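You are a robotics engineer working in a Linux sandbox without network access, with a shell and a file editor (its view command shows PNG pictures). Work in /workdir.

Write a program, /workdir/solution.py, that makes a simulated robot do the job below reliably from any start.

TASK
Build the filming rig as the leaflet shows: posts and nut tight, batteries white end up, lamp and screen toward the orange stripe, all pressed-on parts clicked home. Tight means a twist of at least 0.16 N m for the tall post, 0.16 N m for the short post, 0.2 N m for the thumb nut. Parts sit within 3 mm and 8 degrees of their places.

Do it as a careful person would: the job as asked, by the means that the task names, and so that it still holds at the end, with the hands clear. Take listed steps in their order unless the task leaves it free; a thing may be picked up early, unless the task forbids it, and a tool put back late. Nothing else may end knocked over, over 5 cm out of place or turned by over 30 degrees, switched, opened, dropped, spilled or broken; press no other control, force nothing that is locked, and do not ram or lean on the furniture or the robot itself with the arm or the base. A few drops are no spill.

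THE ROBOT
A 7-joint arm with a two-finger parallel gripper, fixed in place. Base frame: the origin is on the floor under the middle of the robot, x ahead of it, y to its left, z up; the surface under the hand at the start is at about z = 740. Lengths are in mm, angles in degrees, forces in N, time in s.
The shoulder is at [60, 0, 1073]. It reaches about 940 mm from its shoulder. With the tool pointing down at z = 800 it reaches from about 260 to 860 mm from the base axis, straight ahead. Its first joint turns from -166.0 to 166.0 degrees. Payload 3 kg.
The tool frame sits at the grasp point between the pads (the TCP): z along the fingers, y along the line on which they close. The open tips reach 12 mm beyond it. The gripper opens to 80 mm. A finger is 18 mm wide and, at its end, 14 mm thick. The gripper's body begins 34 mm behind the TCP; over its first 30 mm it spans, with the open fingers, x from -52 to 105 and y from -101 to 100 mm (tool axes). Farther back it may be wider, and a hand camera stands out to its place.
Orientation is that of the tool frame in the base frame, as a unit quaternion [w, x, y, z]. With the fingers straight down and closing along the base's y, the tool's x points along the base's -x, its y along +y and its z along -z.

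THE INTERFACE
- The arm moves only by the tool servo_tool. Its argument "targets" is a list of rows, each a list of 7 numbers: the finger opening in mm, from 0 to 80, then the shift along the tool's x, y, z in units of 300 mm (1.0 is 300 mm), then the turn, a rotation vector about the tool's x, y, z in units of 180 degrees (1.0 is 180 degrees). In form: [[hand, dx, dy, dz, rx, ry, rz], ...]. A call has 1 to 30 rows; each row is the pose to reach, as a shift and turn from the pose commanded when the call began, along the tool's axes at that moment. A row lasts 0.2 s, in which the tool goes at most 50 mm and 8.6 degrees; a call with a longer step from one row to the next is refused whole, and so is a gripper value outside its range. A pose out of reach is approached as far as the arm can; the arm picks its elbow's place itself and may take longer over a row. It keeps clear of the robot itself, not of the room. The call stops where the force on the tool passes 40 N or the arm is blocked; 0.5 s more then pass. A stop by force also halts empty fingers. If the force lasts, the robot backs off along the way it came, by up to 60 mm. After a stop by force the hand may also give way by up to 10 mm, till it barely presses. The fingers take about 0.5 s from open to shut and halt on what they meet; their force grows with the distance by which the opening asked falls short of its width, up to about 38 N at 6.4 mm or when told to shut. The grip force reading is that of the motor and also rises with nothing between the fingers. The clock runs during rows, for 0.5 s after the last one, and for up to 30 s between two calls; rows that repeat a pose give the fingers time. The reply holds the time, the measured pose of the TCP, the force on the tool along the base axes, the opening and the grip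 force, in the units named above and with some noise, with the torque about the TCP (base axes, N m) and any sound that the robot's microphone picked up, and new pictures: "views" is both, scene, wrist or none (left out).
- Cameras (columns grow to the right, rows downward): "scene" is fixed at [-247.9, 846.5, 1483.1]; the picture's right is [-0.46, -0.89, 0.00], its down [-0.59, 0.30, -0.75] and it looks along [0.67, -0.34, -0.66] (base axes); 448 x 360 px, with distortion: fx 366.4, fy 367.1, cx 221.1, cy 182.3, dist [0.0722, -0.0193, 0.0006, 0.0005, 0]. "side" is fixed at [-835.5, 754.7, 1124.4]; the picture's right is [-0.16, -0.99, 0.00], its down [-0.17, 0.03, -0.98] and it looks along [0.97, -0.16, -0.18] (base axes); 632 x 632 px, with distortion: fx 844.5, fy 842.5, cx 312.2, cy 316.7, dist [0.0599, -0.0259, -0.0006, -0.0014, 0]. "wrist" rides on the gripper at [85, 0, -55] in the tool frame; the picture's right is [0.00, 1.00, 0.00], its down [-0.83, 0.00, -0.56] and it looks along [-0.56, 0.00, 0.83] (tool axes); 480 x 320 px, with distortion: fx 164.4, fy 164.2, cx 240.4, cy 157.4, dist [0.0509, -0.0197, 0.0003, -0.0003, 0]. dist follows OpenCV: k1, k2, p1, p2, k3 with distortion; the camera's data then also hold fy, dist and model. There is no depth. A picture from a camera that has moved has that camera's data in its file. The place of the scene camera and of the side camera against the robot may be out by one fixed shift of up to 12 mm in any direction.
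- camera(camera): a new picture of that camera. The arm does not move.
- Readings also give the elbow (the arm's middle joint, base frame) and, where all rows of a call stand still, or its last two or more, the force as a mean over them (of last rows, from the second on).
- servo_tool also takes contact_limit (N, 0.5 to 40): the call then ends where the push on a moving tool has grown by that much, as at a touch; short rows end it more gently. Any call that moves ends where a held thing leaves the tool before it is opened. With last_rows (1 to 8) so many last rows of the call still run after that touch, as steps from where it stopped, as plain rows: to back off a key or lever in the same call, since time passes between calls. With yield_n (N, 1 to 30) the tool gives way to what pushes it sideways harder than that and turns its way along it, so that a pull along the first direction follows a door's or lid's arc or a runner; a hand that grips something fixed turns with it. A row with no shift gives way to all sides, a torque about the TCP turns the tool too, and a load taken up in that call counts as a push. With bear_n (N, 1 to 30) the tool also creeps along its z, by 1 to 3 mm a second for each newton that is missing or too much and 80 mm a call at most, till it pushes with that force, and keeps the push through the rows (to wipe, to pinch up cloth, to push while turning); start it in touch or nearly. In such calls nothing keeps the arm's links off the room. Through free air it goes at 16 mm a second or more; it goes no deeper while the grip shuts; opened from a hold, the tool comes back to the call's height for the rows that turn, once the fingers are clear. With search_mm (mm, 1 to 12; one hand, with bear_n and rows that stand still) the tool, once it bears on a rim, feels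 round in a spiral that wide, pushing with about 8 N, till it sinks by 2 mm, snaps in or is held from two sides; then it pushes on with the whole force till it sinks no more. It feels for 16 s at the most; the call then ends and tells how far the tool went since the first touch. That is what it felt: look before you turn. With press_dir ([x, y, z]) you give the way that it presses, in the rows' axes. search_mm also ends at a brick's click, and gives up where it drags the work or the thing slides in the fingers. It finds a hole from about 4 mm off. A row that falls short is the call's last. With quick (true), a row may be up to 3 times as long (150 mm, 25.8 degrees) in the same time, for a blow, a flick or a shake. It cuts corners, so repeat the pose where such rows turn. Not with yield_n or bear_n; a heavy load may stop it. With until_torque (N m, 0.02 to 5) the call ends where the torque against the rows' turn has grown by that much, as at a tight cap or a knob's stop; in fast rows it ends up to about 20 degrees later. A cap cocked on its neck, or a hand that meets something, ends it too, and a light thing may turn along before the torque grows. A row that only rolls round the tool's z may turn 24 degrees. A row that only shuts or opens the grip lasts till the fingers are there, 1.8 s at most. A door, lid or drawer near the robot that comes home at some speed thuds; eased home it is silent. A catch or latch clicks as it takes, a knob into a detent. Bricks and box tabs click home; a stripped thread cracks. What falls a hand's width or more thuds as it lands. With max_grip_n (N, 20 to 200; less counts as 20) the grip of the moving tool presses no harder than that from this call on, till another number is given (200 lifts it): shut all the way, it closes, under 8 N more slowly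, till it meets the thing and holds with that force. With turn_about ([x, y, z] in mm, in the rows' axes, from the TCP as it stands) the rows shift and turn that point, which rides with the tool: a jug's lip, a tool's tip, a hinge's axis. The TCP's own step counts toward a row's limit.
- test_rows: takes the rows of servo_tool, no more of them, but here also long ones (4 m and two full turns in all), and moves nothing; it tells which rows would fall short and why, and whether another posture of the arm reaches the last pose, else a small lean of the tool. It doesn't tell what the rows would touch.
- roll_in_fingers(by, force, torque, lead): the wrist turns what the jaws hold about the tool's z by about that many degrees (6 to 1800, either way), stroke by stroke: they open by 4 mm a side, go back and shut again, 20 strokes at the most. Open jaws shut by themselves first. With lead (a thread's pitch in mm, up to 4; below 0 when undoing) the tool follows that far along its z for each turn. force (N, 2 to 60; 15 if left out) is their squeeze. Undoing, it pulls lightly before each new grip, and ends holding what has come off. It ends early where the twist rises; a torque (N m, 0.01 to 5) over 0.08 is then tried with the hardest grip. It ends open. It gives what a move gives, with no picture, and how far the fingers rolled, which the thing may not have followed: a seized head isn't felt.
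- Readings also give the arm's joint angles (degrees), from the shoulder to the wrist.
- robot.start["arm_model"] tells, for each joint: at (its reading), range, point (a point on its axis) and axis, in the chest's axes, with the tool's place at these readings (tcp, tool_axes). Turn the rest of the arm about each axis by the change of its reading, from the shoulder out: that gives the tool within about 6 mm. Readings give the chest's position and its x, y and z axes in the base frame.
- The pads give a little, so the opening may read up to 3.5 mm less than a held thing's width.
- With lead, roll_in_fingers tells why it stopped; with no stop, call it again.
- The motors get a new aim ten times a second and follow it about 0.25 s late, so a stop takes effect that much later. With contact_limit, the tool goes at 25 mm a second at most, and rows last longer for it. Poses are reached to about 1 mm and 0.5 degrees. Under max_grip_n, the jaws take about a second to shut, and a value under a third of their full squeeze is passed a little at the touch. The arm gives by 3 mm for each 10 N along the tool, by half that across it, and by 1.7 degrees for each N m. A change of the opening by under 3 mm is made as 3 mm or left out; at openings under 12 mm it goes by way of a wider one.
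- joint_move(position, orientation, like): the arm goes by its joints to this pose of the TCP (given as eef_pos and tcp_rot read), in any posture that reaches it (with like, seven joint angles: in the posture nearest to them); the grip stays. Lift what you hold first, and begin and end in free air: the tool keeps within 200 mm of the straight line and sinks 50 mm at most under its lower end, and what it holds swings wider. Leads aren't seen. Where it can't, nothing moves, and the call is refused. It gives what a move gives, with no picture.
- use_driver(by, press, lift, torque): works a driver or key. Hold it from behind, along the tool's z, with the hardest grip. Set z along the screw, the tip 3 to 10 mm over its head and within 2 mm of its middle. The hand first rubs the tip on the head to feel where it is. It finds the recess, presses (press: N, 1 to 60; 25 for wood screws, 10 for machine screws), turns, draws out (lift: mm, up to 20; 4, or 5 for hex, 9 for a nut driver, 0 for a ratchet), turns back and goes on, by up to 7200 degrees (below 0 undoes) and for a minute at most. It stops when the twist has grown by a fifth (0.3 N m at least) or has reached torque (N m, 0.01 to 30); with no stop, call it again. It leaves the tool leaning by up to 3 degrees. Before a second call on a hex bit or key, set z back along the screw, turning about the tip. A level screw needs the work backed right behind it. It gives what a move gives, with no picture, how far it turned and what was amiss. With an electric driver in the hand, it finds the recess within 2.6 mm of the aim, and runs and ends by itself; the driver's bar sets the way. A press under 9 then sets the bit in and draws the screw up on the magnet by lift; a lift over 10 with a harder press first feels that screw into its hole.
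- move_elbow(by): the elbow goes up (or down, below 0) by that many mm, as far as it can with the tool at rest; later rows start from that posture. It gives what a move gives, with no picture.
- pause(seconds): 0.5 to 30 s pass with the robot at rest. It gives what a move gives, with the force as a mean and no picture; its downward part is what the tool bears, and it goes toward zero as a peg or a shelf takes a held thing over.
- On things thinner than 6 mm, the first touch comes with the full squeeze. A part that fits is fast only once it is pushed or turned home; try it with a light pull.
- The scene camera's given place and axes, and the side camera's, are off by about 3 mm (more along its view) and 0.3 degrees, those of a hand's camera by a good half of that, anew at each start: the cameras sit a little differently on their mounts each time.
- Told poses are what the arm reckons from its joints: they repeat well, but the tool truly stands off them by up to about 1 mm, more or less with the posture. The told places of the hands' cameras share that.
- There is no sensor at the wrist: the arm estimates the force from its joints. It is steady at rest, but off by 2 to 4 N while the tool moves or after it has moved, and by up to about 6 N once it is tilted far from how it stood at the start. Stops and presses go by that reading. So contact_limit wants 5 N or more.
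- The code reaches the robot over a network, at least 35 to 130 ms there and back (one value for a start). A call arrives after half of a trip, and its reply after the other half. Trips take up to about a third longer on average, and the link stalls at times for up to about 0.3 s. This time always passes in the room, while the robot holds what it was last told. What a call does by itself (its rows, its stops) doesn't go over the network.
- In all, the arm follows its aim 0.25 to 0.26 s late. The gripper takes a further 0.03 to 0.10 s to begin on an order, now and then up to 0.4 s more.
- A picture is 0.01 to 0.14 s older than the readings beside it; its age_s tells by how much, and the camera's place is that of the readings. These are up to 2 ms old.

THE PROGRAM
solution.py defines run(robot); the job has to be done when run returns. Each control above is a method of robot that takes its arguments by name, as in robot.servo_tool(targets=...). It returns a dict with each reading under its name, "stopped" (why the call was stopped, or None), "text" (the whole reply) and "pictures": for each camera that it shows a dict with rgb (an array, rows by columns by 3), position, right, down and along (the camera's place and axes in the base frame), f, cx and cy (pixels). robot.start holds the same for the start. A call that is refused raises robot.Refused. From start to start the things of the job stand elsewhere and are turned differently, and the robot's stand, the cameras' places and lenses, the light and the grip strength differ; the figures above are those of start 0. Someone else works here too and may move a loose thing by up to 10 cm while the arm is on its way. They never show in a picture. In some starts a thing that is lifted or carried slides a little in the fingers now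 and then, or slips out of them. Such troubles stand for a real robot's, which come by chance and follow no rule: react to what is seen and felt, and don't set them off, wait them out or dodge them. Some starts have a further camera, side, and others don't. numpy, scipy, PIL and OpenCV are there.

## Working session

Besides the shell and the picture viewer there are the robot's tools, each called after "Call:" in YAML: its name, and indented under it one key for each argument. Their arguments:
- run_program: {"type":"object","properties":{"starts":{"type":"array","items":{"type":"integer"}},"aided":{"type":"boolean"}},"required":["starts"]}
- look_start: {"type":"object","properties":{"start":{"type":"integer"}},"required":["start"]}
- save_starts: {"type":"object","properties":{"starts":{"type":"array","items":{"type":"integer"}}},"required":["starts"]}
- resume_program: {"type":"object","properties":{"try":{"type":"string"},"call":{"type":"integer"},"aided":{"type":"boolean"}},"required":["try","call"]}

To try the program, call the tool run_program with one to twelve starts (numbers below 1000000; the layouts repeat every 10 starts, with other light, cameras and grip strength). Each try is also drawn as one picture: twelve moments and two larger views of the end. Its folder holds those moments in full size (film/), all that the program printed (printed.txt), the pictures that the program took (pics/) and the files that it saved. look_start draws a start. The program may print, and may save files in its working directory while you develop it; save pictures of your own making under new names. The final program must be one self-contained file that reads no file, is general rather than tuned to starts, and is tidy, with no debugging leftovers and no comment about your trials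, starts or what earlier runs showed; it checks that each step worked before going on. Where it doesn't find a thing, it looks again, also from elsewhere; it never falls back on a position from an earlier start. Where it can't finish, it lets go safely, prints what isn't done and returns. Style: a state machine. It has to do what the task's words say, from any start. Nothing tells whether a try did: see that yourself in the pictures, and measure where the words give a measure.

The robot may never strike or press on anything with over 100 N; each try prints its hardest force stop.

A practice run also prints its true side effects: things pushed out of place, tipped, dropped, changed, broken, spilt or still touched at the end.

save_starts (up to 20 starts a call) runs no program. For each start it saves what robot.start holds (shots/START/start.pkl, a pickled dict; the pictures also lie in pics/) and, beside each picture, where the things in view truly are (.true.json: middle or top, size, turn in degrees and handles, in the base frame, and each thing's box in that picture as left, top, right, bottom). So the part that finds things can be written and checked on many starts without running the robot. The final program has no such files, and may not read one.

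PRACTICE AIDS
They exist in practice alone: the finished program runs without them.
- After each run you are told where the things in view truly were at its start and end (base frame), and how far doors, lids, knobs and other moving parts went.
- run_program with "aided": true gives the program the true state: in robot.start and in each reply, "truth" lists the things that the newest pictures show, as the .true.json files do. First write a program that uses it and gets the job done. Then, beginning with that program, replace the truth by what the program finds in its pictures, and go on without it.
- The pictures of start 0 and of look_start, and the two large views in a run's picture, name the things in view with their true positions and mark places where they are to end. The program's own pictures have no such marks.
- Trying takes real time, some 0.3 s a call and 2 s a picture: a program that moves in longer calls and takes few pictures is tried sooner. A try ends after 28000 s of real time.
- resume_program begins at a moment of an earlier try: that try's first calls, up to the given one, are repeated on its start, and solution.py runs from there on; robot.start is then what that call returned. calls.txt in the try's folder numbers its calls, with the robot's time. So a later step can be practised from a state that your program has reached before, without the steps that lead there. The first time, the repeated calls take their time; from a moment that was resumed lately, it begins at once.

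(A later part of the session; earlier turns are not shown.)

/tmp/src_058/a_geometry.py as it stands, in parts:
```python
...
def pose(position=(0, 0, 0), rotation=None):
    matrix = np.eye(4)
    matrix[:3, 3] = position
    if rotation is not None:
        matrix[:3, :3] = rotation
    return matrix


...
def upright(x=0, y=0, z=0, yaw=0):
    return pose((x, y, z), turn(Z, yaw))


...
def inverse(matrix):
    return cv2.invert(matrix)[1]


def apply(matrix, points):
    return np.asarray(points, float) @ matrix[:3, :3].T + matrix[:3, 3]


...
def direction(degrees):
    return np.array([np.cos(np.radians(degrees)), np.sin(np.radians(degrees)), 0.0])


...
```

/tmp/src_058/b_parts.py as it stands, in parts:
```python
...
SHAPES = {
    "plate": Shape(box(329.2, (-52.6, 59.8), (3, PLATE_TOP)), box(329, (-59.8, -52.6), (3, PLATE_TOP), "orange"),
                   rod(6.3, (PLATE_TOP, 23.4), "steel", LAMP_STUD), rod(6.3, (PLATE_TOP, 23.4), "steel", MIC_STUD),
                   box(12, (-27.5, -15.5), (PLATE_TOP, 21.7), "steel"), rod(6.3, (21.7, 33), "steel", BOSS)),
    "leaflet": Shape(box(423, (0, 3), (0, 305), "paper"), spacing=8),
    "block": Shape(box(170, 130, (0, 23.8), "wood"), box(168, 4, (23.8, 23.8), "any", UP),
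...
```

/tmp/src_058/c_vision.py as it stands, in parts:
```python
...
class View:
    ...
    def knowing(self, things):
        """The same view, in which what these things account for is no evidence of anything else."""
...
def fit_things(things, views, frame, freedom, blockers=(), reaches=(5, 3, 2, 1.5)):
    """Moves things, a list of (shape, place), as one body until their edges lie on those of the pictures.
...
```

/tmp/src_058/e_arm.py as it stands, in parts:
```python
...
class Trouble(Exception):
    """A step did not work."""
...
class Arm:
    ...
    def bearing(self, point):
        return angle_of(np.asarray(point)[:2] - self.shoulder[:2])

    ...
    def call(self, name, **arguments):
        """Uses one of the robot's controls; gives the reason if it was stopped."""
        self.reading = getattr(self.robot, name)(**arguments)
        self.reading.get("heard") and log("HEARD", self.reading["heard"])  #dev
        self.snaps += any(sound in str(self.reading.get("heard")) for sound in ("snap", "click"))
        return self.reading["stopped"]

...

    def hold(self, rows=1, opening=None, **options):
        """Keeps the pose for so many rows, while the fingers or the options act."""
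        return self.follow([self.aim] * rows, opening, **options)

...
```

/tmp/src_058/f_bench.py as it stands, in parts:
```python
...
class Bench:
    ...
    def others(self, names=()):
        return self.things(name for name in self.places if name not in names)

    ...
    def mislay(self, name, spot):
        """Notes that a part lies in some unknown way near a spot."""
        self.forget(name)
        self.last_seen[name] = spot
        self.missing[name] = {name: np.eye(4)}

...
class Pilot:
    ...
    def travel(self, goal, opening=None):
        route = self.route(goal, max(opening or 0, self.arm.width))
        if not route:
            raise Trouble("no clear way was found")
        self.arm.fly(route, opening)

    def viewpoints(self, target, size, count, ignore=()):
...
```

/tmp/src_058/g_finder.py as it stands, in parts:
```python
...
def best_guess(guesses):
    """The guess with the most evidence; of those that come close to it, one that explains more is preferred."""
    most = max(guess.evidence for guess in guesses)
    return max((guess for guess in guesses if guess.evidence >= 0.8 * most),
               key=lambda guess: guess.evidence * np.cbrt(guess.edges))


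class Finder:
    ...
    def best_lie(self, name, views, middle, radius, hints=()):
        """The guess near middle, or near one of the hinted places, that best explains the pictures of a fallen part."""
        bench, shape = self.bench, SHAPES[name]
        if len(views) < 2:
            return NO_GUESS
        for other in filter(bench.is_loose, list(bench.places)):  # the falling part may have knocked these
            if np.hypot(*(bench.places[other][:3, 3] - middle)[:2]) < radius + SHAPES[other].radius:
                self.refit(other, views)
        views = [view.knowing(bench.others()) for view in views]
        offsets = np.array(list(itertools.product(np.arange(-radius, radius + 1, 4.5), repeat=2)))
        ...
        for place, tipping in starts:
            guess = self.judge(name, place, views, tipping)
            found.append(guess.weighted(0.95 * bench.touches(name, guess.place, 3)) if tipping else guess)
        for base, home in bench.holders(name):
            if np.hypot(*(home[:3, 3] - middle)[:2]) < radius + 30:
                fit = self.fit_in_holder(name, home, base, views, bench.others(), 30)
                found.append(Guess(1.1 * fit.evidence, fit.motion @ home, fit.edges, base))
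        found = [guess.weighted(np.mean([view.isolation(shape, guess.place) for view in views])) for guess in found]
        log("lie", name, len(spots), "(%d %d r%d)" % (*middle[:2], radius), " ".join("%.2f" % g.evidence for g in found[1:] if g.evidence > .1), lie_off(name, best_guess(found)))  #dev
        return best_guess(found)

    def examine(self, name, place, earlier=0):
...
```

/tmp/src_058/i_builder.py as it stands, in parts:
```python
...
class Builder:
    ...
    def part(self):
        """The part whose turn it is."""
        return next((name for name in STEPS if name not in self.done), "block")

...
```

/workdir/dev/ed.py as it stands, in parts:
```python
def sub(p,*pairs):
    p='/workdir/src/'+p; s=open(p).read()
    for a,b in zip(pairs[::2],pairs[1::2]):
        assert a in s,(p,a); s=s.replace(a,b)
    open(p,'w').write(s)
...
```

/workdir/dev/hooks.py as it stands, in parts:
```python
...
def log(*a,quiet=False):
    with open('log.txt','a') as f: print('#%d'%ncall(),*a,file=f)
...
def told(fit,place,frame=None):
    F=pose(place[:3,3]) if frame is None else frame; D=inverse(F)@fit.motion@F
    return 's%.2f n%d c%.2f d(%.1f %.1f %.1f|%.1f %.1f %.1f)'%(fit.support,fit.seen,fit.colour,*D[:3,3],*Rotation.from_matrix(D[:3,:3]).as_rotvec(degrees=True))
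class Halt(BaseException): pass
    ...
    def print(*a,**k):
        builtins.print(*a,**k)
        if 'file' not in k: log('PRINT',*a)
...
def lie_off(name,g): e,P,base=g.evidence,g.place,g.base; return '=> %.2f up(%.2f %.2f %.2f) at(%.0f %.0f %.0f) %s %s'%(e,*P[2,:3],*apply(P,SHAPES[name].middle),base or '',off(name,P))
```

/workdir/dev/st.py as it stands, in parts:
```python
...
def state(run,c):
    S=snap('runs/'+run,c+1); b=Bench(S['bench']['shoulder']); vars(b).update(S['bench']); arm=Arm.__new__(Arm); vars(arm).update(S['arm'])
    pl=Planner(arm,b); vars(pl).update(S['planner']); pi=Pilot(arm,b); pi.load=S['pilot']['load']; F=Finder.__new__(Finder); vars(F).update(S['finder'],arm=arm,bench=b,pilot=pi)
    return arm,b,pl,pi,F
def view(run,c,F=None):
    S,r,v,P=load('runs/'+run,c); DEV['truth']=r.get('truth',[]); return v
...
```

```bash
cd /workdir; grep -c ELBOW runs/059_start0/log.txt; grep ELBOW runs/059_start0/log.txt | head -14 | cut -c1-220; echo; head -50 runs/059_start1/log.txt | cut -c1-170 | grep -n "" | awk 'NR<=45'
```

```text
23
#16 12 600 roll 45 [ 16.   7.  30. 121.  15.  42. -58.] err 0.4 ELBOW [ 17. -21.  54.] -> [ 26. -18.  46.] moved 0.33 t1.1 None
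#18 13 450 roll 135 [  26.  -14.   32.  142.   10.   51. -142.] err 0.6 ELBOW [16.  7. 30.] -> [16.  7. 30.] moved 0.10 t0.9 None
#20 14 400 roll 180 [  24.  -24.   13.  149.    6.   55. -185.] err 0.4 ELBOW [ 26. -14.  32.] -> [ 26. -14.  32.] moved 0.22 t0.9 None
#23 16 370 roll 85 [ 42. -29.   2. 154.   1.  55. -86.] err 0.8 ELBOW [ 34. -35.  43.] -> [ 63. -27.  14.] moved 0.51 t1.5 None
#30 21 520 roll -85 [ 55.  -2.  14. 127. -21.  57. 102.] err 0.7 ELBOW [ 51. -29.  22.] -> [ 70. -27.   2.] moved 0.41 t1.2 None
#36 24 520 roll 85 [ 62.  -1.  18. 129.   0.  52. -85.] err 0.7 ELBOW [57. -6. 20.] -> [57. -6. 20.] moved 0.14 t0.9 None
#46 29 600 roll 180 [  80.   16.  -43.  111.   12.   59. -188.] err 0.7 ELBOW [ 87. -10. -47.] -> [ 87. -10. -47.] moved 0.17 t0.9 None
#48 30 450 roll 85 [ 90. -14. -35. 143.  14.  49. -98.] err 0.7 ELBOW [ 80.  16. -43.] -> [ 80.  16. -43.] moved 0.10 t0.9 None
#50 31 700 roll -45 [ 80.  38. -44.  83.  27.  70.  31.] err 0.6 ELBOW [ 90. -14. -35.] -> [ 90. -14. -35.] moved 0.17 t0.9 None
#53 33 700 roll -45 [ 85.  30. -10.  84.   5.  66.  42.] err 1.1 ELBOW [ 84.  16. -45.] -> [ 62.  13. -21.] moved 0.14 t1.4 None
#60 37 350 roll -45 [ 58. -33. -24. 159. -16.  53.  58.] err 0.5 ELBOW [ 98.  -2. -31.] -> [ 98.  -2. -31.] moved 0.49 t0.8 None
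#62 38 450 roll 45 [ 70. -14. -34. 142. -10.  51. -37.] err 0.8 ELBOW [ 58. -33. -24.] -> [ 50. -32. -16.] moved 0.24 t1.1 None
#64 39 520 roll -45 [ 82.  -1.  -5. 129.  -0.  52.  45.] err 1.3 ELBOW [ 70. -14. -34.] -> [ 70. -14. -34.] moved 0.14 t0.9 None
#71 45 450 roll 135 [  72.  -15.  -15.  140.   -5.   54. -131.] err 0.4 ELBOW [ 56.   0. -26.] -> [ 56.   0. -26.] moved 0.00 t0.9 None

1:#1 0 520 roll 135 [  15.    6.   -3.  117.   13.   71. -145.] err 0.8 
2:#2 1 400 roll 85 [ -9. -22. -13. 150.  -6.  52. -80.] err 0.5 
3:#3 2 350 roll 0 [-24. -34.   2. 156.   1.  58.  -1.] err 0.5 
4:#4 3 520 roll 45 [ -9. -12.  -7. 143.  13.  40. -46.] err 43.0  the arm was stopped on its way: stopped in row 10: the force on the tool passed its limit at 50 N (the rea
5:#6 4 370 roll 180 [  23.  -17.   -5.  142.   -1.   73. -179.] err 3.7 
6:#7 5 450 roll 180 [  19.   -2.  -10.  129.   -0.   72. -180.] err 2.0 
7:#8 6 700 roll 45 [ 30.  31. -13.  86.   8.  64. -49.] err 1.6 
8:#9 7 520 roll 85 [  21.   -0.   -7.  129.   23.   53. -104.] err 1.2 
9:#10 8 700 roll 180 [  12.   13.  -12.  110.   15.   65. -131.] err 321.3  the arm was stopped on its way: stopped in row 7: the force on the tool passed its limit at 40 N
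10:#11 9 350 roll 180 [  12.  -32.  -11.  158.   -7.   54. -175.] err 0.5 
11:#13 10 450 roll -45 [-16. -14.  31. 141.  10.  52.  38.] err 0.8 
12:#14 12 600 roll 45 [-20.   1.  16. 126.  13.  44. -32.] err 75.0  the arm was stopped on its way: stopped in row 11: the force on the tool passed its limit at 40 N (the r
13:#15 13 450 roll 135 [ -12.  -13.   12.  142.    4.   50. -138.] err 0.9 
14:#16 14 400 roll 180 [ -18.  -23.   -2.  149.   -1.   54. -180.] err 1.3 
15:#17 15 400 roll 45 [ -8. -30.  28. 157.  40.  46. -78.] err 1.3 
16:#18 16 370 roll 85 [-30. -30.  17. 154.  10.  56. -93.] err 0.6 
17:#19 17 520 roll 180 [  -7.   -1.   17.  128.    1.   53. -180.] err 0.6 
18:#21 18 400 roll -85 [-51. -28.  38. 150.  -1.  52.  88.] err 0.2 
19:#22 19 520 roll 0 [-34.  -2.  28. 127.   2.  55.  -1.] err 0.7 
20:#23 20 370 roll -45 [-22. -34.  37. 154.  23.  56.  27.] err 0.9 
21:#24 21 520 roll -85 [-67. -11.  76. 128.  -9.  54.  93.] err 0.7 
22:#26 22 520 roll 135 [ -37.   -1.   53.  129.    1.   51. -136.] err 0.3 
23:#28 23 520 roll -45 [-59. -29.  79. 137.  24.  39.  31.] err 0.6 
24:#29 24 520 roll 85 [-39.  -2.  62. 128.   2.  52. -86.] err 0.6 
25:#31 25 400 roll -45 [-74. -45.  57. 157.  35.  43.  23.] err 0.6 
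26:#33 26 450 roll 180 [ -10.  -15.   31.  142.   10.   51. -187.] err 1.0 
27:#34 27 700 roll 0 [-20.  11.  22. 112.  -5.  58. -73.] err 206.9  the arm was stopped on its way: stopped in row 19: the force on the tool passed its limit at 40 N (the r
28:#35 28 520 roll -45 [-19.  10.  21. 114.  -6.  56. -65.] err 213.5  the arm was stopped on its way: stopped in row 3: the force on the tool passed its limit at 40 N (the 
29:#36 29 600 roll 180 [-22.   7.  21. 119.  -6.  51. -87.] err 154.4  the arm was stopped on its way: stopped in row 4: the force on the tool passed its limit at 47 N (the 
30:#37 30 450 roll 85 [ -22.  -11.   19.  141.   27.   55. -108.] err 1.5 
31:#38 31 700 roll -45 [-22.   6.  19. 122.   7.  52. -29.] err 171.9  the arm was stopped on its way: stopped in row 12: the force on the tool passed its limit at 44 N (the
32:#39 32 600 roll 0 [-21.   6.  19. 122.   5.  51. -26.] err 138.9  the arm was stopped on its way: stopped in row 3: the force on the tool passed its limit at 40 N (the re
33:#40 33 700 roll -45 [ 7. 31. 17. 84. -8. 67. 50.] err 1.3 
34:#41 34 350 roll -85 [  3. -33.  16. 158.  11.  54.  76.] err 1.4 
35:#43 35 600 roll 180 [   4.   10.   -4.  112.   -0.   71. -132.] err 67.2  the arm was stopped on its way: stopped in row 7: the force on the tool passed its limit at 58 N
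36:#44 36 520 roll 85 [ 11.  -2.  -1. 126.   1.  57. -87.] err 3.6 
37:#46 37 350 roll -45 [-22. -30.  -1. 158.  -0.  53.  45.] err 4.5 
38:#47 38 450 roll 45 [ -7. -13. -15. 143.  -4.  49. -39.] err 4.0 
39:#48 39 520 roll -45 [ 10.  -2.  10. 129.   1.  53.  43.] err 5.4 
40:#49 40 600 roll -45 [  5.  11.   5. 110.  -1.  60.  45.] err 1.0 
41:#50 41 700 roll 0 [-1. 20.  3. 98. -1. 63. 22.] err 102.2  the arm was stopped on its way: stopped in row 5: the force on the tool passed its limit at 40 N (the readings 
42:#51 42 350 roll 135 [  -3.  -34.   -9.  156.   -6.   58. -130.] err 0.8 
43:#52 43 450 roll 135 [  13.  -13.   -1.  141.    0.   52. -135.] err 0.7 
44:#53 44 520 roll 85 [  -1.   -5.  -14.  135.   10.   48. -110.] err 88.5  the arm was stopped on its way: stopped in row 13: the force on the tool passed its limit at 40 N
45:#54 45 450 roll 135 [   7.  -14.   -7.  140.   -1.   54. -133.] err 2.3 
```

```bash
cd /workdir; python3 - <<'E'
exec(open('dev/ed.py').read())
sub('g_finder.py','''        log("lie", name, len(spots), "(%d %d r%d)" % (*middle[:2], radius), " ".join("%.2f" % g.evidence for g in found[1:] if g.evidence > .1), lie_off(name, best_guess(found)))  #dev
        return best_guess(found)
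''','''        least = 0.85 * max(guess.evidence for guess in found)
        expected = [guess for guess in found for hint in hints
                    if guess.evidence > least and guess.place[:3, 2] @ hint[:3, 2] > 0.7]
        log("lie", name, len(spots), "(%d %d r%d)" % (*middle[:2], radius), " ".join("%.2f" % g.evidence for g in found[1:] if g.evidence > .1), lie_off(name, best_guess(expected or found)))  #dev
        return best_guess(expected or found)
''','''"""The guess near middle, or near one of the hinted places, that best explains the pictures of a fallen part."""''',
'''"""The guess near middle that best explains the pictures of a fallen part; one like a hint wins a near tie."""''')
sub('e_arm.py','''    def hold(self, rows=1''','''    def raise_elbow(self):
        """Raises an elbow that has swung aside close to the shoulder's axis, where the first joints would wind up."""
        aside = np.cross(direction(self.bearing(self.aim[:3, 3])), self.reading["elbow"] - self.shoulder)[2]
        if abs(aside) > 50 and self.reading["joint angles"][1] < 20:
            log("elbow", round(aside), self.reading["joint angles"])  #dev
            self.call("move_elbow", by=400)

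    def hold(self, rows=1''')
sub('f_bench.py','''            raise Trouble("no clear way was found")
''','''            raise Trouble("no clear way was found")
        self.arm.raise_elbow()
''')
E
python3 dev/mk.py dev runs/058_start7017/s0364_PLAN.pkl,runs/058_start7019/s0987_PLAN.pkl,runs/058_start7013/s0556_APPROACH.pkl next
```

```text
(no output)
```

Call:
resume_program:
  try: "058_start7017"
  call: 364
  aided: true

```text
start 7017: the program ran to its end; ended at 1602 s after 240 calls; force stops 0; side effects: none; picture: runs/060_start7017/film.png
truly, at the start (base frame, mm): rig plate middle [660.0, 150.0, 757.0], turned -90.0 degrees; phone cradle middle [604.0, 525.0, 788.0], turned -86.0 degrees; smartphone middle [805.0, -193.0, 781.0], turned -59.0 degrees; microphone middle [751.0, -284.0, 795.0], turned -59.0 degrees; lamp filter middle [763.0, -218.0, 790.0], turned -59.0 degrees; battery middle [694.0, -190.0, 770.0], turned -59.0 degrees; battery middle [720.0, -233.0, 770.0], turned -59.0 degrees; tall post middle [602.0, 363.0, 776.0], turned 99.0 degrees; short post middle [386.0, 18.0, 764.0], turned 84.0 degrees; thumb nut middle [475.0, 265.0, 749.0], turned 78.0 degrees; video lamp middle [675.0, 384.0, 777.0], turned -106.0 degrees; battery cover middle [497.0, 347.0, 749.0], turned -123.0 degrees; top clamp middle [542.0, 236.0, 751.0], turned -107.0 degrees; microphone holder middle [536.0, -109.0, 762.0], turned -85.0 degrees; windscreen middle [410.0, -151.0, 762.0], turned -70.0 degrees
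truly, at the end (base frame, mm): rig plate middle [660.0, 152.0, 757.0], turned -90.0 degrees; phone cradle middle [657.0, 153.0, 799.0], turned -89.0 degrees; smartphone middle [805.0, -193.0, 781.0], turned -59.0 degrees; microphone middle [751.0, -284.0, 795.0], turned -59.0 degrees; lamp filter middle [763.0, -218.0, 790.0], turned -59.0 degrees; battery middle [674.0, 303.0, 873.0], turned -15.0 degrees; battery middle [517.0, -285.0, 747.0], turned 60.0 degrees; tall post middle [670.0, 287.0, 788.0], turned 100.0 degrees; short post middle [670.0, 17.0, 775.0], turned 86.0 degrees; thumb nut middle [638.0, 152.0, 772.0], turned -179.0 degrees; video lamp middle [666.0, 287.0, 849.0], turned -90.0 degrees; battery cover middle [497.0, 347.0, 749.0], turned -123.0 degrees; top clamp middle [542.0, 236.0, 751.0], turned -107.0 degrees; microphone holder middle [670.0, 17.0, 809.0], turned -71.0 degrees; windscreen middle [410.0, -151.0, 762.0], turned -70.0 degrees; parts block middle [763.0, -218.0, 752.0], turned -59.0 degrees
right battery, carry: the arm was stopped on its way: stopped in row 4: the held thing left the tool; the commanded pose is now the measured one
right battery, grip: the arm was stopped on its way: out of reach
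right battery, grip: the fingers met something on their way to the right battery
right battery, approach: the arm was stopped on its way: out of reach
right battery, grip: the arm was stopped on its way: out of reach
right battery, grip: the arm was stopped on its way: out of reach
Not done: right battery, filter, cover, phone, microphone, windscreen, clamp
```

Call:
resume_program:
  try: "058_start7013"
  call: 556
  aided: true

```text
start 7013: the program ran to its end; ended at 2719 s after 467 calls; force stops 0; side effects: none; picture: runs/061_start7013/film.png
truly, at the start (base frame, mm): rig plate middle [511.0, 604.0, 757.0], turned -39.0 degrees; phone cradle middle [233.0, 826.0, 788.0], turned -95.0 degrees; smartphone middle [817.0, 451.0, 781.0], turned -53.0 degrees; microphone middle [773.0, 355.0, 795.0], turned -53.0 degrees; lamp filter middle [779.0, 422.0, 790.0], turned -53.0 degrees; battery middle [706.0, 443.0, 770.0], turned -53.0 degrees; battery middle [737.0, 403.0, 770.0], turned -53.0 degrees; tall post middle [291.0, 740.0, 776.0], turned 133.0 degrees; short post middle [510.0, 305.0, 764.0], turned 115.0 degrees; thumb nut middle [322.0, 546.0, 749.0], turned 145.0 degrees; video lamp middle [381.0, 827.0, 777.0], turned -19.0 degrees; battery cover middle [327.0, 615.0, 749.0], turned -52.0 degrees; top clamp middle [387.0, 520.0, 751.0], turned -34.0 degrees; microphone holder middle [540.0, 404.0, 762.0], turned -70.0 degrees; windscreen middle [613.0, 359.0, 762.0], turned -83.0 degrees
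truly, at the end (base frame, mm): rig plate middle [511.0, 603.0, 757.0], turned -39.0 degrees; phone cradle middle [509.0, 601.0, 799.0], turned -39.0 degrees; smartphone middle [754.0, 383.0, 781.0], turned -28.0 degrees; microphone middle [755.0, 276.0, 795.0], turned -28.0 degrees; lamp filter middle [399.0, 678.0, 861.0], turned -39.0 degrees; battery middle [401.0, 709.0, 873.0], turned 6.0 degrees; battery middle [427.0, 688.0, 873.0], turned 24.0 degrees; tall post middle [412.0, 695.0, 788.0], turned 127.0 degrees; short post middle [622.0, 526.0, 775.0], turned 122.0 degrees; thumb nut middle [497.0, 586.0, 772.0], turned -98.0 degrees; video lamp middle [409.0, 692.0, 849.0], turned -39.0 degrees; battery cover middle [99.0, 492.0, 752.0], turned -152.0 degrees; top clamp middle [387.0, 520.0, 751.0], turned -34.0 degrees; microphone holder middle [622.0, 526.0, 809.0], turned -78.0 degrees; windscreen middle [613.0, 359.0, 762.0], turned -83.0 degrees
cover, plan: no way to go on was found
cover, plan: no way to go on was found
cover, plan: no way to go on was found
cover, plan: no way to go on was found
cover, plan: no way to go on was found
Not done: cover, phone, microphone, windscreen, clamp
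```

```bash
cd /workdir; grep "MOVE\|PRINT\|elbow\|gripped\|held\|LOST" runs/060_start7017/log.txt | cut -c1-200; echo; grep "MOVE\|PRINT\|elbow\|held\|lie " runs/061_start7013/log.txt | sed 's/ 0\.[0-9][0-9] 0\.[0-9. ]* =>/ =>/' | cut -c1-170 | head -40
```

```text
#386 elbow -60 [-51.3, 19.5, 36.3, 124.4, -17.7, 41.0, 12.2]
#409 elbow 69 [-53.1, -23.5, 32.5, 160.4, 18.9, 41.3, -13.8]
#423 MOVE TURN right battery (0, 0, 25) lean 60 {'grip': 4, 'strain': 2, 'table': 4, 'lean': 15}
#431 gripped 12.6 [-0.2  0.6  0.3] [-4.  0.  1.]
#433 PRINT right battery, carry: the arm was stopped on its way: stopped in row 4: the held thing left the tool; the commanded pose is now the measured one
#440 elbow -57 [-133.0, 10.3, 109.2, 151.4, -17.9, 33.2, -34.7]
#447 elbow 121 [-145.7, -27.7, 134.9, 140.4, 46.6, 26.8, 9.9]
#450 elbow 105 [-149.3, -26.1, 139.6, 139.8, 41.4, 25.7, -29.5]
#453 elbow 118 [-142.5, -27.4, 135.6, 140.5, 46.0, 26.6, -75.6]
#456 MOVE TURN right battery (0, 0, 25) lean 90 {'grip': 3, 'turns': 45, 'table': 4}
#456 elbow 82 [-141.4, -17.3, 131.3, 146.5, 31.6, 25.2, -157.0]
#465 gripped 12.8 [0.1 0.6 0.6] [-2.  1.  2.]
#466 elbow 164 [-134.3, -35.0, 127.8, 140.7, 61.4, 31.1, -62.2]
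#469 held right battery s0.92 n52 c0.88 d(-0.6 1.5 0.7|-0.0 0.3 0.1) s0 0.92 c0 0.88 w12.8 ERR(1.3 -1.2 1.7 t90/90) ERR(2.5 -0.1 1.0 t90/90)
#478 elbow 217 [-149.2, -54.9, 118.9, 122.5, 68.9, 49.9, -44.6]
#481 elbow 165 [-160.1, -45.2, 129.1, 119.4, 53.9, 43.0, -34.6]
#484 elbow 189 [-153.0, -49.4, 123.2, 120.3, 61.3, 46.9, -82.2]
#487 elbow 222 [-150.4, -57.8, 116.1, 119.6, 69.8, 53.9, 1.2]
#491 MOVE TURN right battery (0, 0, 35) lean 67 {'grip': 4, 'strain': 3, 'table': 4, 'lean': 15}
#491 elbow 186 [-150.5, -44.7, 123.7, 127.1, 60.9, 42.2, -173.3]
#496 PRINT right battery, grip: the arm was stopped on its way: out of reach
#498 elbow 168 [-164.1, -58.2, 122.6, 98.0, 44.5, 77.4, -207.7]
#501 elbow 218 [-103.3, -59.6, 104.6, 110.1, 64.4, 67.6, -83.4]
#504 elbow 91 [-125.9, -29.0, 138.4, 115.5, 27.1, 45.1, -17.8]
#507 elbow 194 [-154.1, -51.0, 122.3, 119.3, 62.3, 47.7, -38.8]
#510 elbow 208 [-152.9, -53.9, 119.1, 119.8, 66.1, 51.1, 2.5]
#513 elbow 194 [-151.9, -50.4, 122.3, 120.4, 62.2, 47.3, -82.6]
#516 MOVE TURN right battery (0, 0, 44) lean 75 {'grip': 5, 'strain': 4, 'table': 4, 'lean': 15}
#516 elbow 178 [-151.7, -43.2, 125.1, 127.3, 59.1, 40.8, -172.4]
#527 PRINT right battery, grip: the fingers met something on their way to the right battery
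#529 elbow 167 [-163.2, -53.0, 126.9, 106.7, 45.4, 63.1, -207.3]
#532 elbow 201 [-105.5, -53.7, 108.9, 110.4, 58.6, 63.4, -81.6]
#535 elbow 104 [-121.9, -31.1, 133.7, 114.8, 30.9, 47.1, -20.2]
#538 elbow 195 [-154.1, -51.3, 122.1, 119.2, 62.5, 48.2, -39.0]
#541 elbow 205 [-153.3, -52.8, 120.0, 120.3, 65.1, 49.4, 2.9]
#544 elbow 189 [-153.0, -49.2, 123.5, 120.4, 60.7, 46.3, -81.7]
#547 MOVE TURN right battery (0, 0, 25) lean 60 {'grip': 4, 'strain': 2, 'table': 4, 'lean': 15}
#547 elbow 183 [-151.0, -44.3, 124.2, 127.0, 59.9, 41.9, -172.6]
#549 PRINT right battery, approach: the arm was stopped on its way: out of reach
#551 elbow 175 [-163.9, -67.6, 115.9, 89.9, 49.5, 91.2, -208.8]
#554 elbow 241 [-101.3, -69.6, 98.2, 109.4, 72.8, 76.2, -86.5]
#557 elbow 103 [-121.8, -30.7, 134.0, 115.5, 30.5, 46.0, -20.1]
#560 elbow 191 [-154.7, -50.5, 123.0, 119.1, 61.5, 47.6, -38.9]
#563 elbow 185 [-153.5, -48.1, 124.4, 120.9, 59.8, 45.2, -81.2]
#566 elbow 220 [-150.6, -56.7, 116.8, 120.0, 68.8, 52.8, 1.4]
#570 MOVE TURN right battery (0, 0, 35) lean 67 {'grip': 4, 'strain': 3, 'table': 4, 'lean': 15}
#570 elbow 184 [-150.7, -44.4, 124.1, 127.2, 60.5, 42.0, -173.2]
#574 PRINT right battery, grip: the arm was stopped on its way: out of reach
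#576 elbow 167 [-164.0, -58.1, 122.1, 97.5, 44.7, 78.2, -207.6]
#579 elbow 218 [-103.1, -59.4, 104.6, 110.5, 64.4, 67.6, -83.9]
#582 elbow 101 [-122.8, -30.6, 134.8, 115.1, 29.9, 46.6, -19.7]
#585 elbow 190 [-154.8, -50.2, 123.0, 119.2, 61.0, 47.4, -38.5]
#588 elbow 195 [-152.0, -50.4, 122.3, 120.3, 62.0, 47.2, -82.3]
#591 elbow 220 [-150.8, -56.8, 116.8, 119.8, 69.2, 53.0, 1.5]
#595 MOVE TURN right battery (0, 0, 44) lean 75 {'grip': 5, 'strain': 4, 'table': 4, 'lean': 15}
#595 elbow 186 [-150.4, -44.9, 123.5, 127.0, 60.9, 42.5, -173.2]
#601 PRINT right battery, grip: the arm was stopped on its way: out of reach
#601 PRINT Not done: right battery, filter, cover, phone, microphone, windscreen, clamp

#568 held cover s0.87 n83 c0.99 d(-17.3 0.1 11.7|0.0 -0.2 -0.0) s0 0.73 c0 0.99 w23.2 ERR(-0.5 -0.3 0.7 y-37.6 t90/90) ERR(-0.6 -1.8 -20.1 y-37.6 t90/90)
#584 lie cover 267 (207 477 r41) => 0.49 up(-1.00 -0.00 -0.00) at(208 478 770)  ERR(0.5 0.2 -0.5 y-1.4 t90/90)
#584 MOVE TURN cover (0, 0, 13) lean 45 {'tilt': 5, 'lean': 12}
#590 MOVE TURN cover (0, 0, 13) lean 45 {'tilt': 5, 'lean': 12}
#601 held cover s0.72 n64 c0.05 d(1.1 -0.0 0.1|0.0 -0.1 -0.0) s0 0.79 c0 0.05 w23.5 ERR(-0.4 0.8 1.2 y0.1 t164/16) ERR(-0.4 -0.2 0.5 y0.1 t164/16)
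#619 lie cover 267 (143 472 r41) => 0.71 up(-0.00 -0.00 -1.00) at(144 471 749)  ERR(0.4 -0.7 0.3 y-1.6 t180/180)
#619 MOVE TURN cover (0, 0, 5) lean 150 {'grip': 3, 'turns': 45, 'strain': 2, 'lean': 15}
#632 held cover s0.65 n86 c1.00 d(-16.3 0.2 11.6|0.0 -0.8 -0.0) s0 0.49 c0 1.00 w23.0 ERR(-0.7 -0.2 1.8 y-43.8 t90/90) ERR(-1.1 -2.0 -18.3 y-43.8 t90/91)
#649 lie cover 267 (106 517 r41) => 0.43 up(-1.00 -0.00 -0.00) at(107 519 770)  ERR(0.2 0.6 -0.5 y-1.7 t90/90)
#649 MOVE TURN cover (-20, 0, 13) lean 60 {'tilt': 3, 'lean': 14}
#655 MOVE TURN cover (0, 0, 13) lean 38 {'tilt': 3, 'lean': 14, 'table': 4}
#666 held cover s0.07 n60 c0.10 d(9.9 0.0 17.1|0.0 0.0 -0.0) s0 0.30 c0 0.00 w23.5 ERR(-0.2 -1.7 -14.0 y0.1 t173/8) ERR(-0.2 -1.8 -33.8 y0.1 t173/8)
#684 lie cover 267 (64 539 r41) => 0.69 up(-0.00 0.00 -1.00) at(64 538 749)  ERR(-0.1 -0.1 0.3 y12.6 t180/180)
#684 MOVE TURN cover (0, 0, 5) lean 150 {'grip': 3, 'turns': 45, 'strain': 2, 'lean': 15}
#695 held cover s0.79 n85 c1.00 d(-17.2 0.0 11.8|-0.0 0.2 0.0) s0 0.64 c0 1.00 w23.2 ERR(-0.3 0.1 0.7 y75.5 t90/90) ERR(-0.3 -1.5 -20.1 y75.4 t90/90)
#712 lie cover 267 (18 518 r41) => 0.40 up(-1.00 0.00 -0.00) at(18 519 770)  ERR(-0.6 0.8 -0.5 y2.9 t90/90)
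#712 MOVE TURN cover (0, 0, 13) lean 53 {'grip': 3, 'lean': 15, 'table': 3}
#724 held cover s0.78 n97 c0.30 d(-12.9 1.4 8.6|-0.1 0.0 0.1) s0 0.76 c0 0.30 w23.5 ERR(0.0 -0.8 1.1 y1.1 t178/0) ERR(-1.5 0.2 -14.4 y0.9 t178/0)
#742 lie cover 267 (63 479 r41) => 0.64 up(-0.00 -0.00 -1.00) at(64 480 749)  ERR(0.7 0.2 0.3 y-89.0 t180/180)
#742 MOVE TURN cover (0, 0, 5) lean 150 {'grip': 3, 'turns': 45, 'strain': 2, 'lean': 15}
#752 held cover s0.72 n84 c1.00 d(-2.2 -0.5 2.3|-0.0 -0.1 -0.0) s0 0.61 c0 0.99 w23.2 ERR(-0.4 0.1 1.2 y-70.1 t90/90) ERR(0.1 -0.7 -1.9 y-70.1 t90/90)
#770 lie cover 267 (63 479 r41) => 0.40 up(-1.00 0.00 -0.00) at(64 480 770)  ERR(-0.1 0.4 -0.5 y2.1 t90/90)
#770 MOVE TURN cover (0, 0, 13) lean 38 {'tilt': 3, 'lean': 14, 'table': 4}
#781 held cover s0.29 n48 c0.30 d(8.8 -0.0 16.1|0.0 -0.0 -0.0) s0 0.78 c0 0.00 w23.5 ERR(-0.7 0.7 -0.2 y0.1 t172/8) ERR(-0.8 0.9 -18.5 y0.1 t172/8)
#796 lie cover 267 (64 479 r41) => 0.67 up(-0.00 -0.00 -1.00) at(65 478 749)  ERR(-0.1 0.1 0.3 y-90.0 t180/180)
#796 MOVE TURN cover (0, 0, 5) lean 150 {'grip': 3, 'turns': 45, 'strain': 2, 'lean': 15}
#807 held cover s0.85 n86 c1.00 d(-17.4 0.1 11.8|0.0 -0.2 -0.0) s0 0.63 c0 1.00 w23.2 ERR(-0.3 -0.3 1.3 y-39.3 t90/90) ERR(-0.3 -1.7 -19.7 y-39.2 t90/90)
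#824 lie cover 267 (64 479 r41) => 0.41 up(-1.00 0.00 -0.00) at(65 482 770)  ERR(-0.4 0.3 -0.5 y5.5 t90/90)
#824 MOVE TURN cover (0, 0, 13) lean 60 {'tilt': 3, 'lean': 14}
#830 MOVE TURN cover (0, 0, 13) lean 53 {'grip': 3, 'lean': 15, 'table': 3}
#841 held cover s0.75 n96 c0.30 d(-8.2 0.1 7.5|-0.1 -0.1 0.1) s0 0.70 c0 0.30 w23.5 ERR(0.0 -0.9 -11.2 y0.3 t179/0) ERR(-0.1 -1.8 -22.3 y0.1 t179/0)
#858 lie cover 267 (64 479 r41) => 0.63 up(-0.00 0.00 -1.00) at(64 480 749)  ERR(0.5 -0.6 0.3 y-90.0 t180/180)
#858 MOVE TURN cover (0, 0, 5) lean 150 {'grip': 3, 'turns': 45, 'strain': 2, 'lean': 15}
#869 held cover s0.81 n86 c1.00 d(-19.7 0.0 12.9|-0.0 -0.6 -0.0) s0 0.68 c0 1.00 w23.2 ERR(-0.6 -1.0 0.9 y-87.0 t90/90) ERR(-0.7 -2.3 -22.7 y-87.0 t90/91)
#887 lie cover 267 (64 479 r41) => 0.39 up(-1.00 -0.00 -0.00) at(64 481 770)  ERR(0.1 0.0 -0.5 y2.7 t90/90)
#887 MOVE TURN cover (0, 0, 13) lean 53 {'grip': 3, 'lean': 15, 'table': 3}
#893 MOVE TURN cover (0, 0, 13) lean 60 {'tilt': 3, 'lean': 14, 'table': 4}
#906 held cover s1.00 n76 c0.30 d(-8.9 -0.5 8.1|-0.2 0.0 0.1) s0 0.87 c0 0.30 w23.8 ERR(0.1 0.6 -9.3 y0.2 t172/8) ERR(0.5 -0.3 -21.4 y-0.0 t172/8)
#923 lie cover 267 (64 479 r41) => 0.64 up(-0.00 0.00 -1.00) at(62 480 749)  ERR(0.1 -0.7 0.3 y81.0 t180/180)
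#923 MOVE TURN cover (0, 0, 5) lean 150 {'grip': 3, 'turns': 45, 'strain': 2, 'lean': 15}
```

```bash
cd /workdir; export OMP_NUM_THREADS=1 OPENBLAS_NUM_THREADS=1; cat dev/ov.py | head -30; sed -n 1,368p src/c_vision.py | grep -n "def \|class " ; cat > /tmp/a.py <<'E'
exec(open('dev/st.py').read())
np.set_printoptions(precision=2,suppress=True,linewidth=160)
run='061_start7013'
for c in (584,649,712,770,824):
    arm,b,pl,pi,F=state(run,c)
    vs=[k for k in (int(f[-8:-4]) for f in sorted(glob.glob('runs/'+run+'/v*.pkl'))) if k<=c][-4:]
    views=[view(run,k) for k in vs]; P=b.places['cover']; sh=SHAPES['cover']; b.mislay('cover',P[:3,3])
    views=[v.knowing(b.others()) for v in views]
    piv=pose(apply(P,sh.middle))
    for T in (P,piv@upright(yaw=180)@inverse(piv)@P):
        f=fit_things([(sh,T)],views,piv,(15,15,0,0,0,15),b.others(),(7,5,3,2,1.5)); print(c,T[:3,2],told(f,T),'%.2f'%f.evidence,f.edges)
E
python3 /tmp/a.py
```

```text
# overlay of the model (from the snapshot before the picture) on saved views: python3 dev/ov.py run call[:name] ...
exec(open('/workdir/dev/data.py').read())
def snap(d,c):
    fs=[f for f in sorted(glob.glob(d+'/s*.pkl'),key=os.path.getmtime) if int(os.path.basename(f)[1:5])<c]; return pickle.load(open(fs[-1],'rb'))
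def load(d,c):
    S=snap(d,c); r=pickle.load(open('%s/v%04d.pkl'%(d,c),'rb')); v=View(r,S['finder']['mount'],cast_of(d),TINT); P=dict(S['bench']['places'])
    if S['pilot']['load']: P[S['pilot']['load'][0]]=v.tool@S['pilot']['load'][1]
    elif S['state']=='CARRY': P[S['move']['name']]=v.tool@inverse(S['move']['grasp'])
    return S,r,v,P
if __name__=='__main__':
    ims=[]
    for a in sys.argv[1:]:
        if '_start' in a: d='runs/'+a; continue
        c,n=(a.split(':')+[None])[:2]; S,r,v,P=load(d,int(c)); s=4 if n else 1.5
        raw=draw(v,[],s); im=draw(v,[(SHAPES[k],p) for k,p in P.items()],s) if n else raw
        if n:
            u=v.project(apply(P[n],SHAPES[n].middle)[None])[0][0]; x,y=int(np.clip(u[0]-55,0,370)*s),int(np.clip(u[1]-55,0,210)*s)
            im=np.vstack([raw[y:y+440,x:x+440],im[y:y+440,x:x+440]])
        ims.append(im)
    if not n:
        while len(ims)%2: ims.append(ims[0]*0)
        cv2.imwrite('pics/a.png',np.vstack([np.hstack(ims[i:i+2]) for i in range(0,len(ims),2)]))
    else: cv2.imwrite('pics/a.png',np.hstack(ims))
17:def within(values, span, softness):
24:def slants(runs):
29:def gripper_shape(opening):
37:def quaternion_matrix(wxyz):
41:def tool_pose(reading):
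45:def colour_cast(rgb):
55:class View:
61:    def __init__(self, reading, mount, cast, tint=None, camera="wrist"):
76:    def _main_tint(self):
83:    def colours(self):
98:    def ridges(self):
107:    def open_pixels(self):
116:    def camera(self):
119:    def pixels(self, seen):
129:    def pixels_of(self, place, points):
133:    def project(self, points, blockers=(), border=5):
150:    def cover(self, things):
159:    def knowing(self, things):
173:    def novelty(self, pixels, runs):
177:    def isolation(self, shape, place):
183:    def table_share(self, points):
188:    def rays(self, pixels):
194:    def at(image, pixels):
198:    def along(images, pixels, runs):
203:    def light_at(self, pixels):
208:    def likeness(self, shape, lie, spots):
212:        def copies(points):
216:        def by_spot(values):
230:    def match_edges(self, shape, place, reach, blockers=()):
263:def twist_slopes(points, slopes, frame):
269:def robust_solve(slopes, offsets, weights, freedom, start, scale):
281:class Fit:
288:    def evidence(self):
292:    def edges(self):
296:def each_with_others(things, blockers):
301:def fit_things(things, views, frame, freedom, blockers=(), reaches=(5, 3, 2, 1.5)):
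322:def best_fit(things, views, frame, freedom, blockers, starts, reaches=(3, 2, 1.5)):
333:def colour_match(things, views, blockers=(), colour=None):
346:def calibrate(views, things, blockers=()):
584 [ 0.01  1.   -0.  ] s0.62 n933 c0.81 d(0.0 0.0 0.0|-0.0 -0.0 0.1) 0.50 574.1649927985725
584 [-0.01 -1.   -0.  ] s0.56 n841 c0.51 d(-0.1 0.3 0.0|-0.0 -0.0 1.1) 0.29 470.6238117413576
649 [ 0.01  1.   -0.  ] s0.53 n862 c0.84 d(0.5 0.3 0.0|-0.0 0.0 3.3) 0.44 453.57275667869476
649 [-0.01 -1.   -0.  ] s0.64 n790 c0.54 d(-0.5 0.5 0.0|-0.0 0.0 2.0) 0.35 506.6787288085827
712 [-0.05  1.   -0.  ] s0.54 n860 c0.85 d(-0.0 0.0 0.0|-0.0 0.0 -0.0) 0.46 467.35150465883845
712 [ 0.05 -1.   -0.  ] s0.64 n791 c0.57 d(0.4 0.1 0.0|-0.0 0.0 -2.0) 0.37 509.5202244067642
770 [-0.04  1.   -0.  ] s0.54 n860 c0.84 d(-0.0 0.0 0.0|-0.0 0.0 -0.0) 0.45 464.4954334416586
770 [ 0.04 -1.   -0.  ] s0.64 n790 c0.56 d(0.1 0.0 0.0|-0.0 0.0 -1.0) 0.36 506.0778603431929
824 [-0.04  1.   -0.  ] s0.55 n864 c0.85 d(0.0 -0.0 0.0|-0.0 0.0 -0.0) 0.47 471.47377368208197
824 [ 0.04 -1.   -0.  ] s0.64 n794 c0.56 d(0.1 -0.0 0.0|-0.0 0.0 -0.8) 0.36 510.91520022112945
```

```bash
cd /workdir; sed -n 1,16p src/c_vision.py; sed -n 80,97p src/c_vision.py; sed -n 278,345p src/c_vision.py; grep -n "coloured" -B1 -A12 src/a_geometry.py | head -50
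```

```text
# ---------------------------------------------------------------- fitting shapes to pictures

UNMOVED = (0, 0, 0, 0, 0, 0)
TABLE_HEIGHT = 740.0

# For each colour: its hue, its saturation, its brightness against the table's, and how far any grey passes for it.
COLOURS = {"dark": (None, None, (-1, 0.62), 0.45), "grey": (None, (0.03, 1), (0.62, 1.55), 0.3),
           "white": (None, (-1, 0.08), (0.7, 9), 0.3), "steel": (None, None, (0.6, 9), 0.3),
           "paper": (None, (-1, 0.1), (0.55, 9), 0.6), "red": ((-30, 9), (0.42, 2), None, 0),
           "orange": ((12, 30), (0.45, 2), (0.55, 9), 0), "wood": ((5, 31), (0.22, 0.64), (-1, 1.25), 0),
           "amber": ((27, 38), (0.5, 2), None, 0), "gold": ((37, 68), (0.28, 2), None, 0),
           "green": ((100, 148), (0.3, 2), None, 0), "teal": ((150, 198), (0.3, 2), None, 0)}


        return float(np.median(hue[chosen])), float(np.median(saturation[chosen]))

    @cached_property
    def colours(self):
        """For the table and for each colour, how well each pixel fits it."""
        hue, saturation, value = cv2.split(cv2.cvtColor(np.sqrt(self.light), cv2.COLOR_RGB2HSV))
        tinted = within(wrap(hue - self.tint[0]), (-20, 20), 10)
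        table = tinted * within(saturation / self.tint[1], (0.7, 9), 0.25)
        value /= np.median(value[table > 0.5]) if (table > 0.5).sum() > 500 else 0.6
        table *= within(value, (0.45, 9), 0.15)
        grey = np.maximum(within(saturation, (-1, 0.24), 0.1), tinted) * (1 - table)
        fits = {"table": table, "any": 1 - table}
        for name, (hues, saturations, values, leniency) in COLOURS.items():
            fit = within(saturation, saturations, 0.06) * within(value, values, 0.2)
            fits[name] = fit * within(wrap(hue - 120) + 120, hues, 6) if hues else grey * np.maximum(fit, leniency)
        return {name: fit.astype(np.float16) for name, fit in fits.items()}

    @cached_property


@dataclass
class Fit:
    motion: np.ndarray  # takes the assumed places to the fitted ones
    support: float  # the share of the visible edges that the pictures confirm
    seen: float  # how many edge points were in sight
    colour: float  # how well the faces show their colours

    @property
    def evidence(self):
        return self.support * self.colour * min(self.seen / 15, 1)

    @property
    def edges(self):
        return self.support * self.seen


def each_with_others(things, blockers):
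    """The shape and place of each thing, with all that may hide it."""
    return [(shape, place, [*blockers, *things[:k], *things[k + 1:]]) for k, (shape, place) in enumerate(things)]


def fit_things(things, views, frame, freedom, blockers=(), reaches=(5, 3, 2, 1.5)):
    """Moves things, a list of (shape, place), as one body until their edges lie on those of the pictures.

    freedom is how far they may be off in the shifts and turns of frame.
    """
    total, freedom = np.zeros(6), np.array(freedom, float)
    for reach in reaches:
        moved = frame @ twist(total)
        standing = [(shape, moved @ inverse(frame) @ place) for shape, place in things]
        matches = [view.match_edges(shape, place, reach, others)
                   for view in views for shape, place, others in each_with_others(standing, blockers)]
        points, slopes, offsets, weights = (np.concatenate(column) for column in zip(*matches))
        if not weights[:, 1].any():
            return Fit(np.eye(4), 0, 0, 0)
        slopes = twist_slopes(points, slopes, pose(moved[:3, 3], frame[:3, :3]))
        step = robust_solve(slopes, offsets, weights[:, 0], freedom, total, 0.3 * reach)
        total += step
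    confirmed, seen = weights[np.abs(offsets - slopes @ step) < 0.8, 0].sum(), weights[:, 1].sum()
    return Fit(frame @ twist(total) @ inverse(frame), confirmed / seen, seen, colour_match(standing, views, blockers))


def best_fit(things, views, frame, freedom, blockers, starts, reaches=(3, 2, 1.5)):
    """The best of the fits that begin at these shifts and turns of frame."""
    fits = []
    for start in starts:
        motion = frame @ twist(np.array(start, float)) @ inverse(frame)
        moved = [(shape, motion @ place) for shape, place in things]
        fit = fit_things(moved, views, motion @ frame, freedom, blockers, reaches)
        fits.append(replace(fit, motion=fit.motion @ motion))
    return max(fits, key=lambda fit: fit.evidence)


def colour_match(things, views, blockers=(), colour=None):
    """How well the pictures show the things' own colours, or the given one, on their faces; from 0 to 1."""
    found = {}
    for view, (shape, place, others) in itertools.product(views, each_with_others(things, blockers)):
        points, colours = shape.coloured(place)
        pixels, visible = view.project(apply(place, points), others)
        visible[visible] = ~shape.hides(apply(inverse(place), view.camera[:3, 3]), points[visible], 0.05)
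        for own in set(colours[visible]) - {"any"}:
            found.setdefault(own, []).extend(view.at(view.colours[colour or own], pixels[visible & (colours == own)]))
    weights = np.sqrt([len(fits) for fits in found.values()])
    return float(np.average([np.mean(fits) for fits in found.values()], weights=weights)) if found else 0.0


235-
236:    def coloured(self, place):
237-        """The face points that show their own colours at this place, with these; upright steel mirrors the table."""
238-        points, colours = self.faces
239-        own = colours != "steel"
240-        own[~own] = self.gap(points[~own] + place[2, :3]) > 0.5
241-        return points[own], colours[own]
242-
243-    def outline(self, eye):
244-        """Points and tangents of the edges that can be seen from eye."""
245-        point, tangent, na, nb = self.edges[0].transpose(1, 0, 2)
246-        sight = unit(eye - point)
247-        faces = np.maximum((na * sight).sum(1), (nb * sight).sum(1)) > 0.03
248-        points, tangents = [point[faces]], [tangent[faces]]
```

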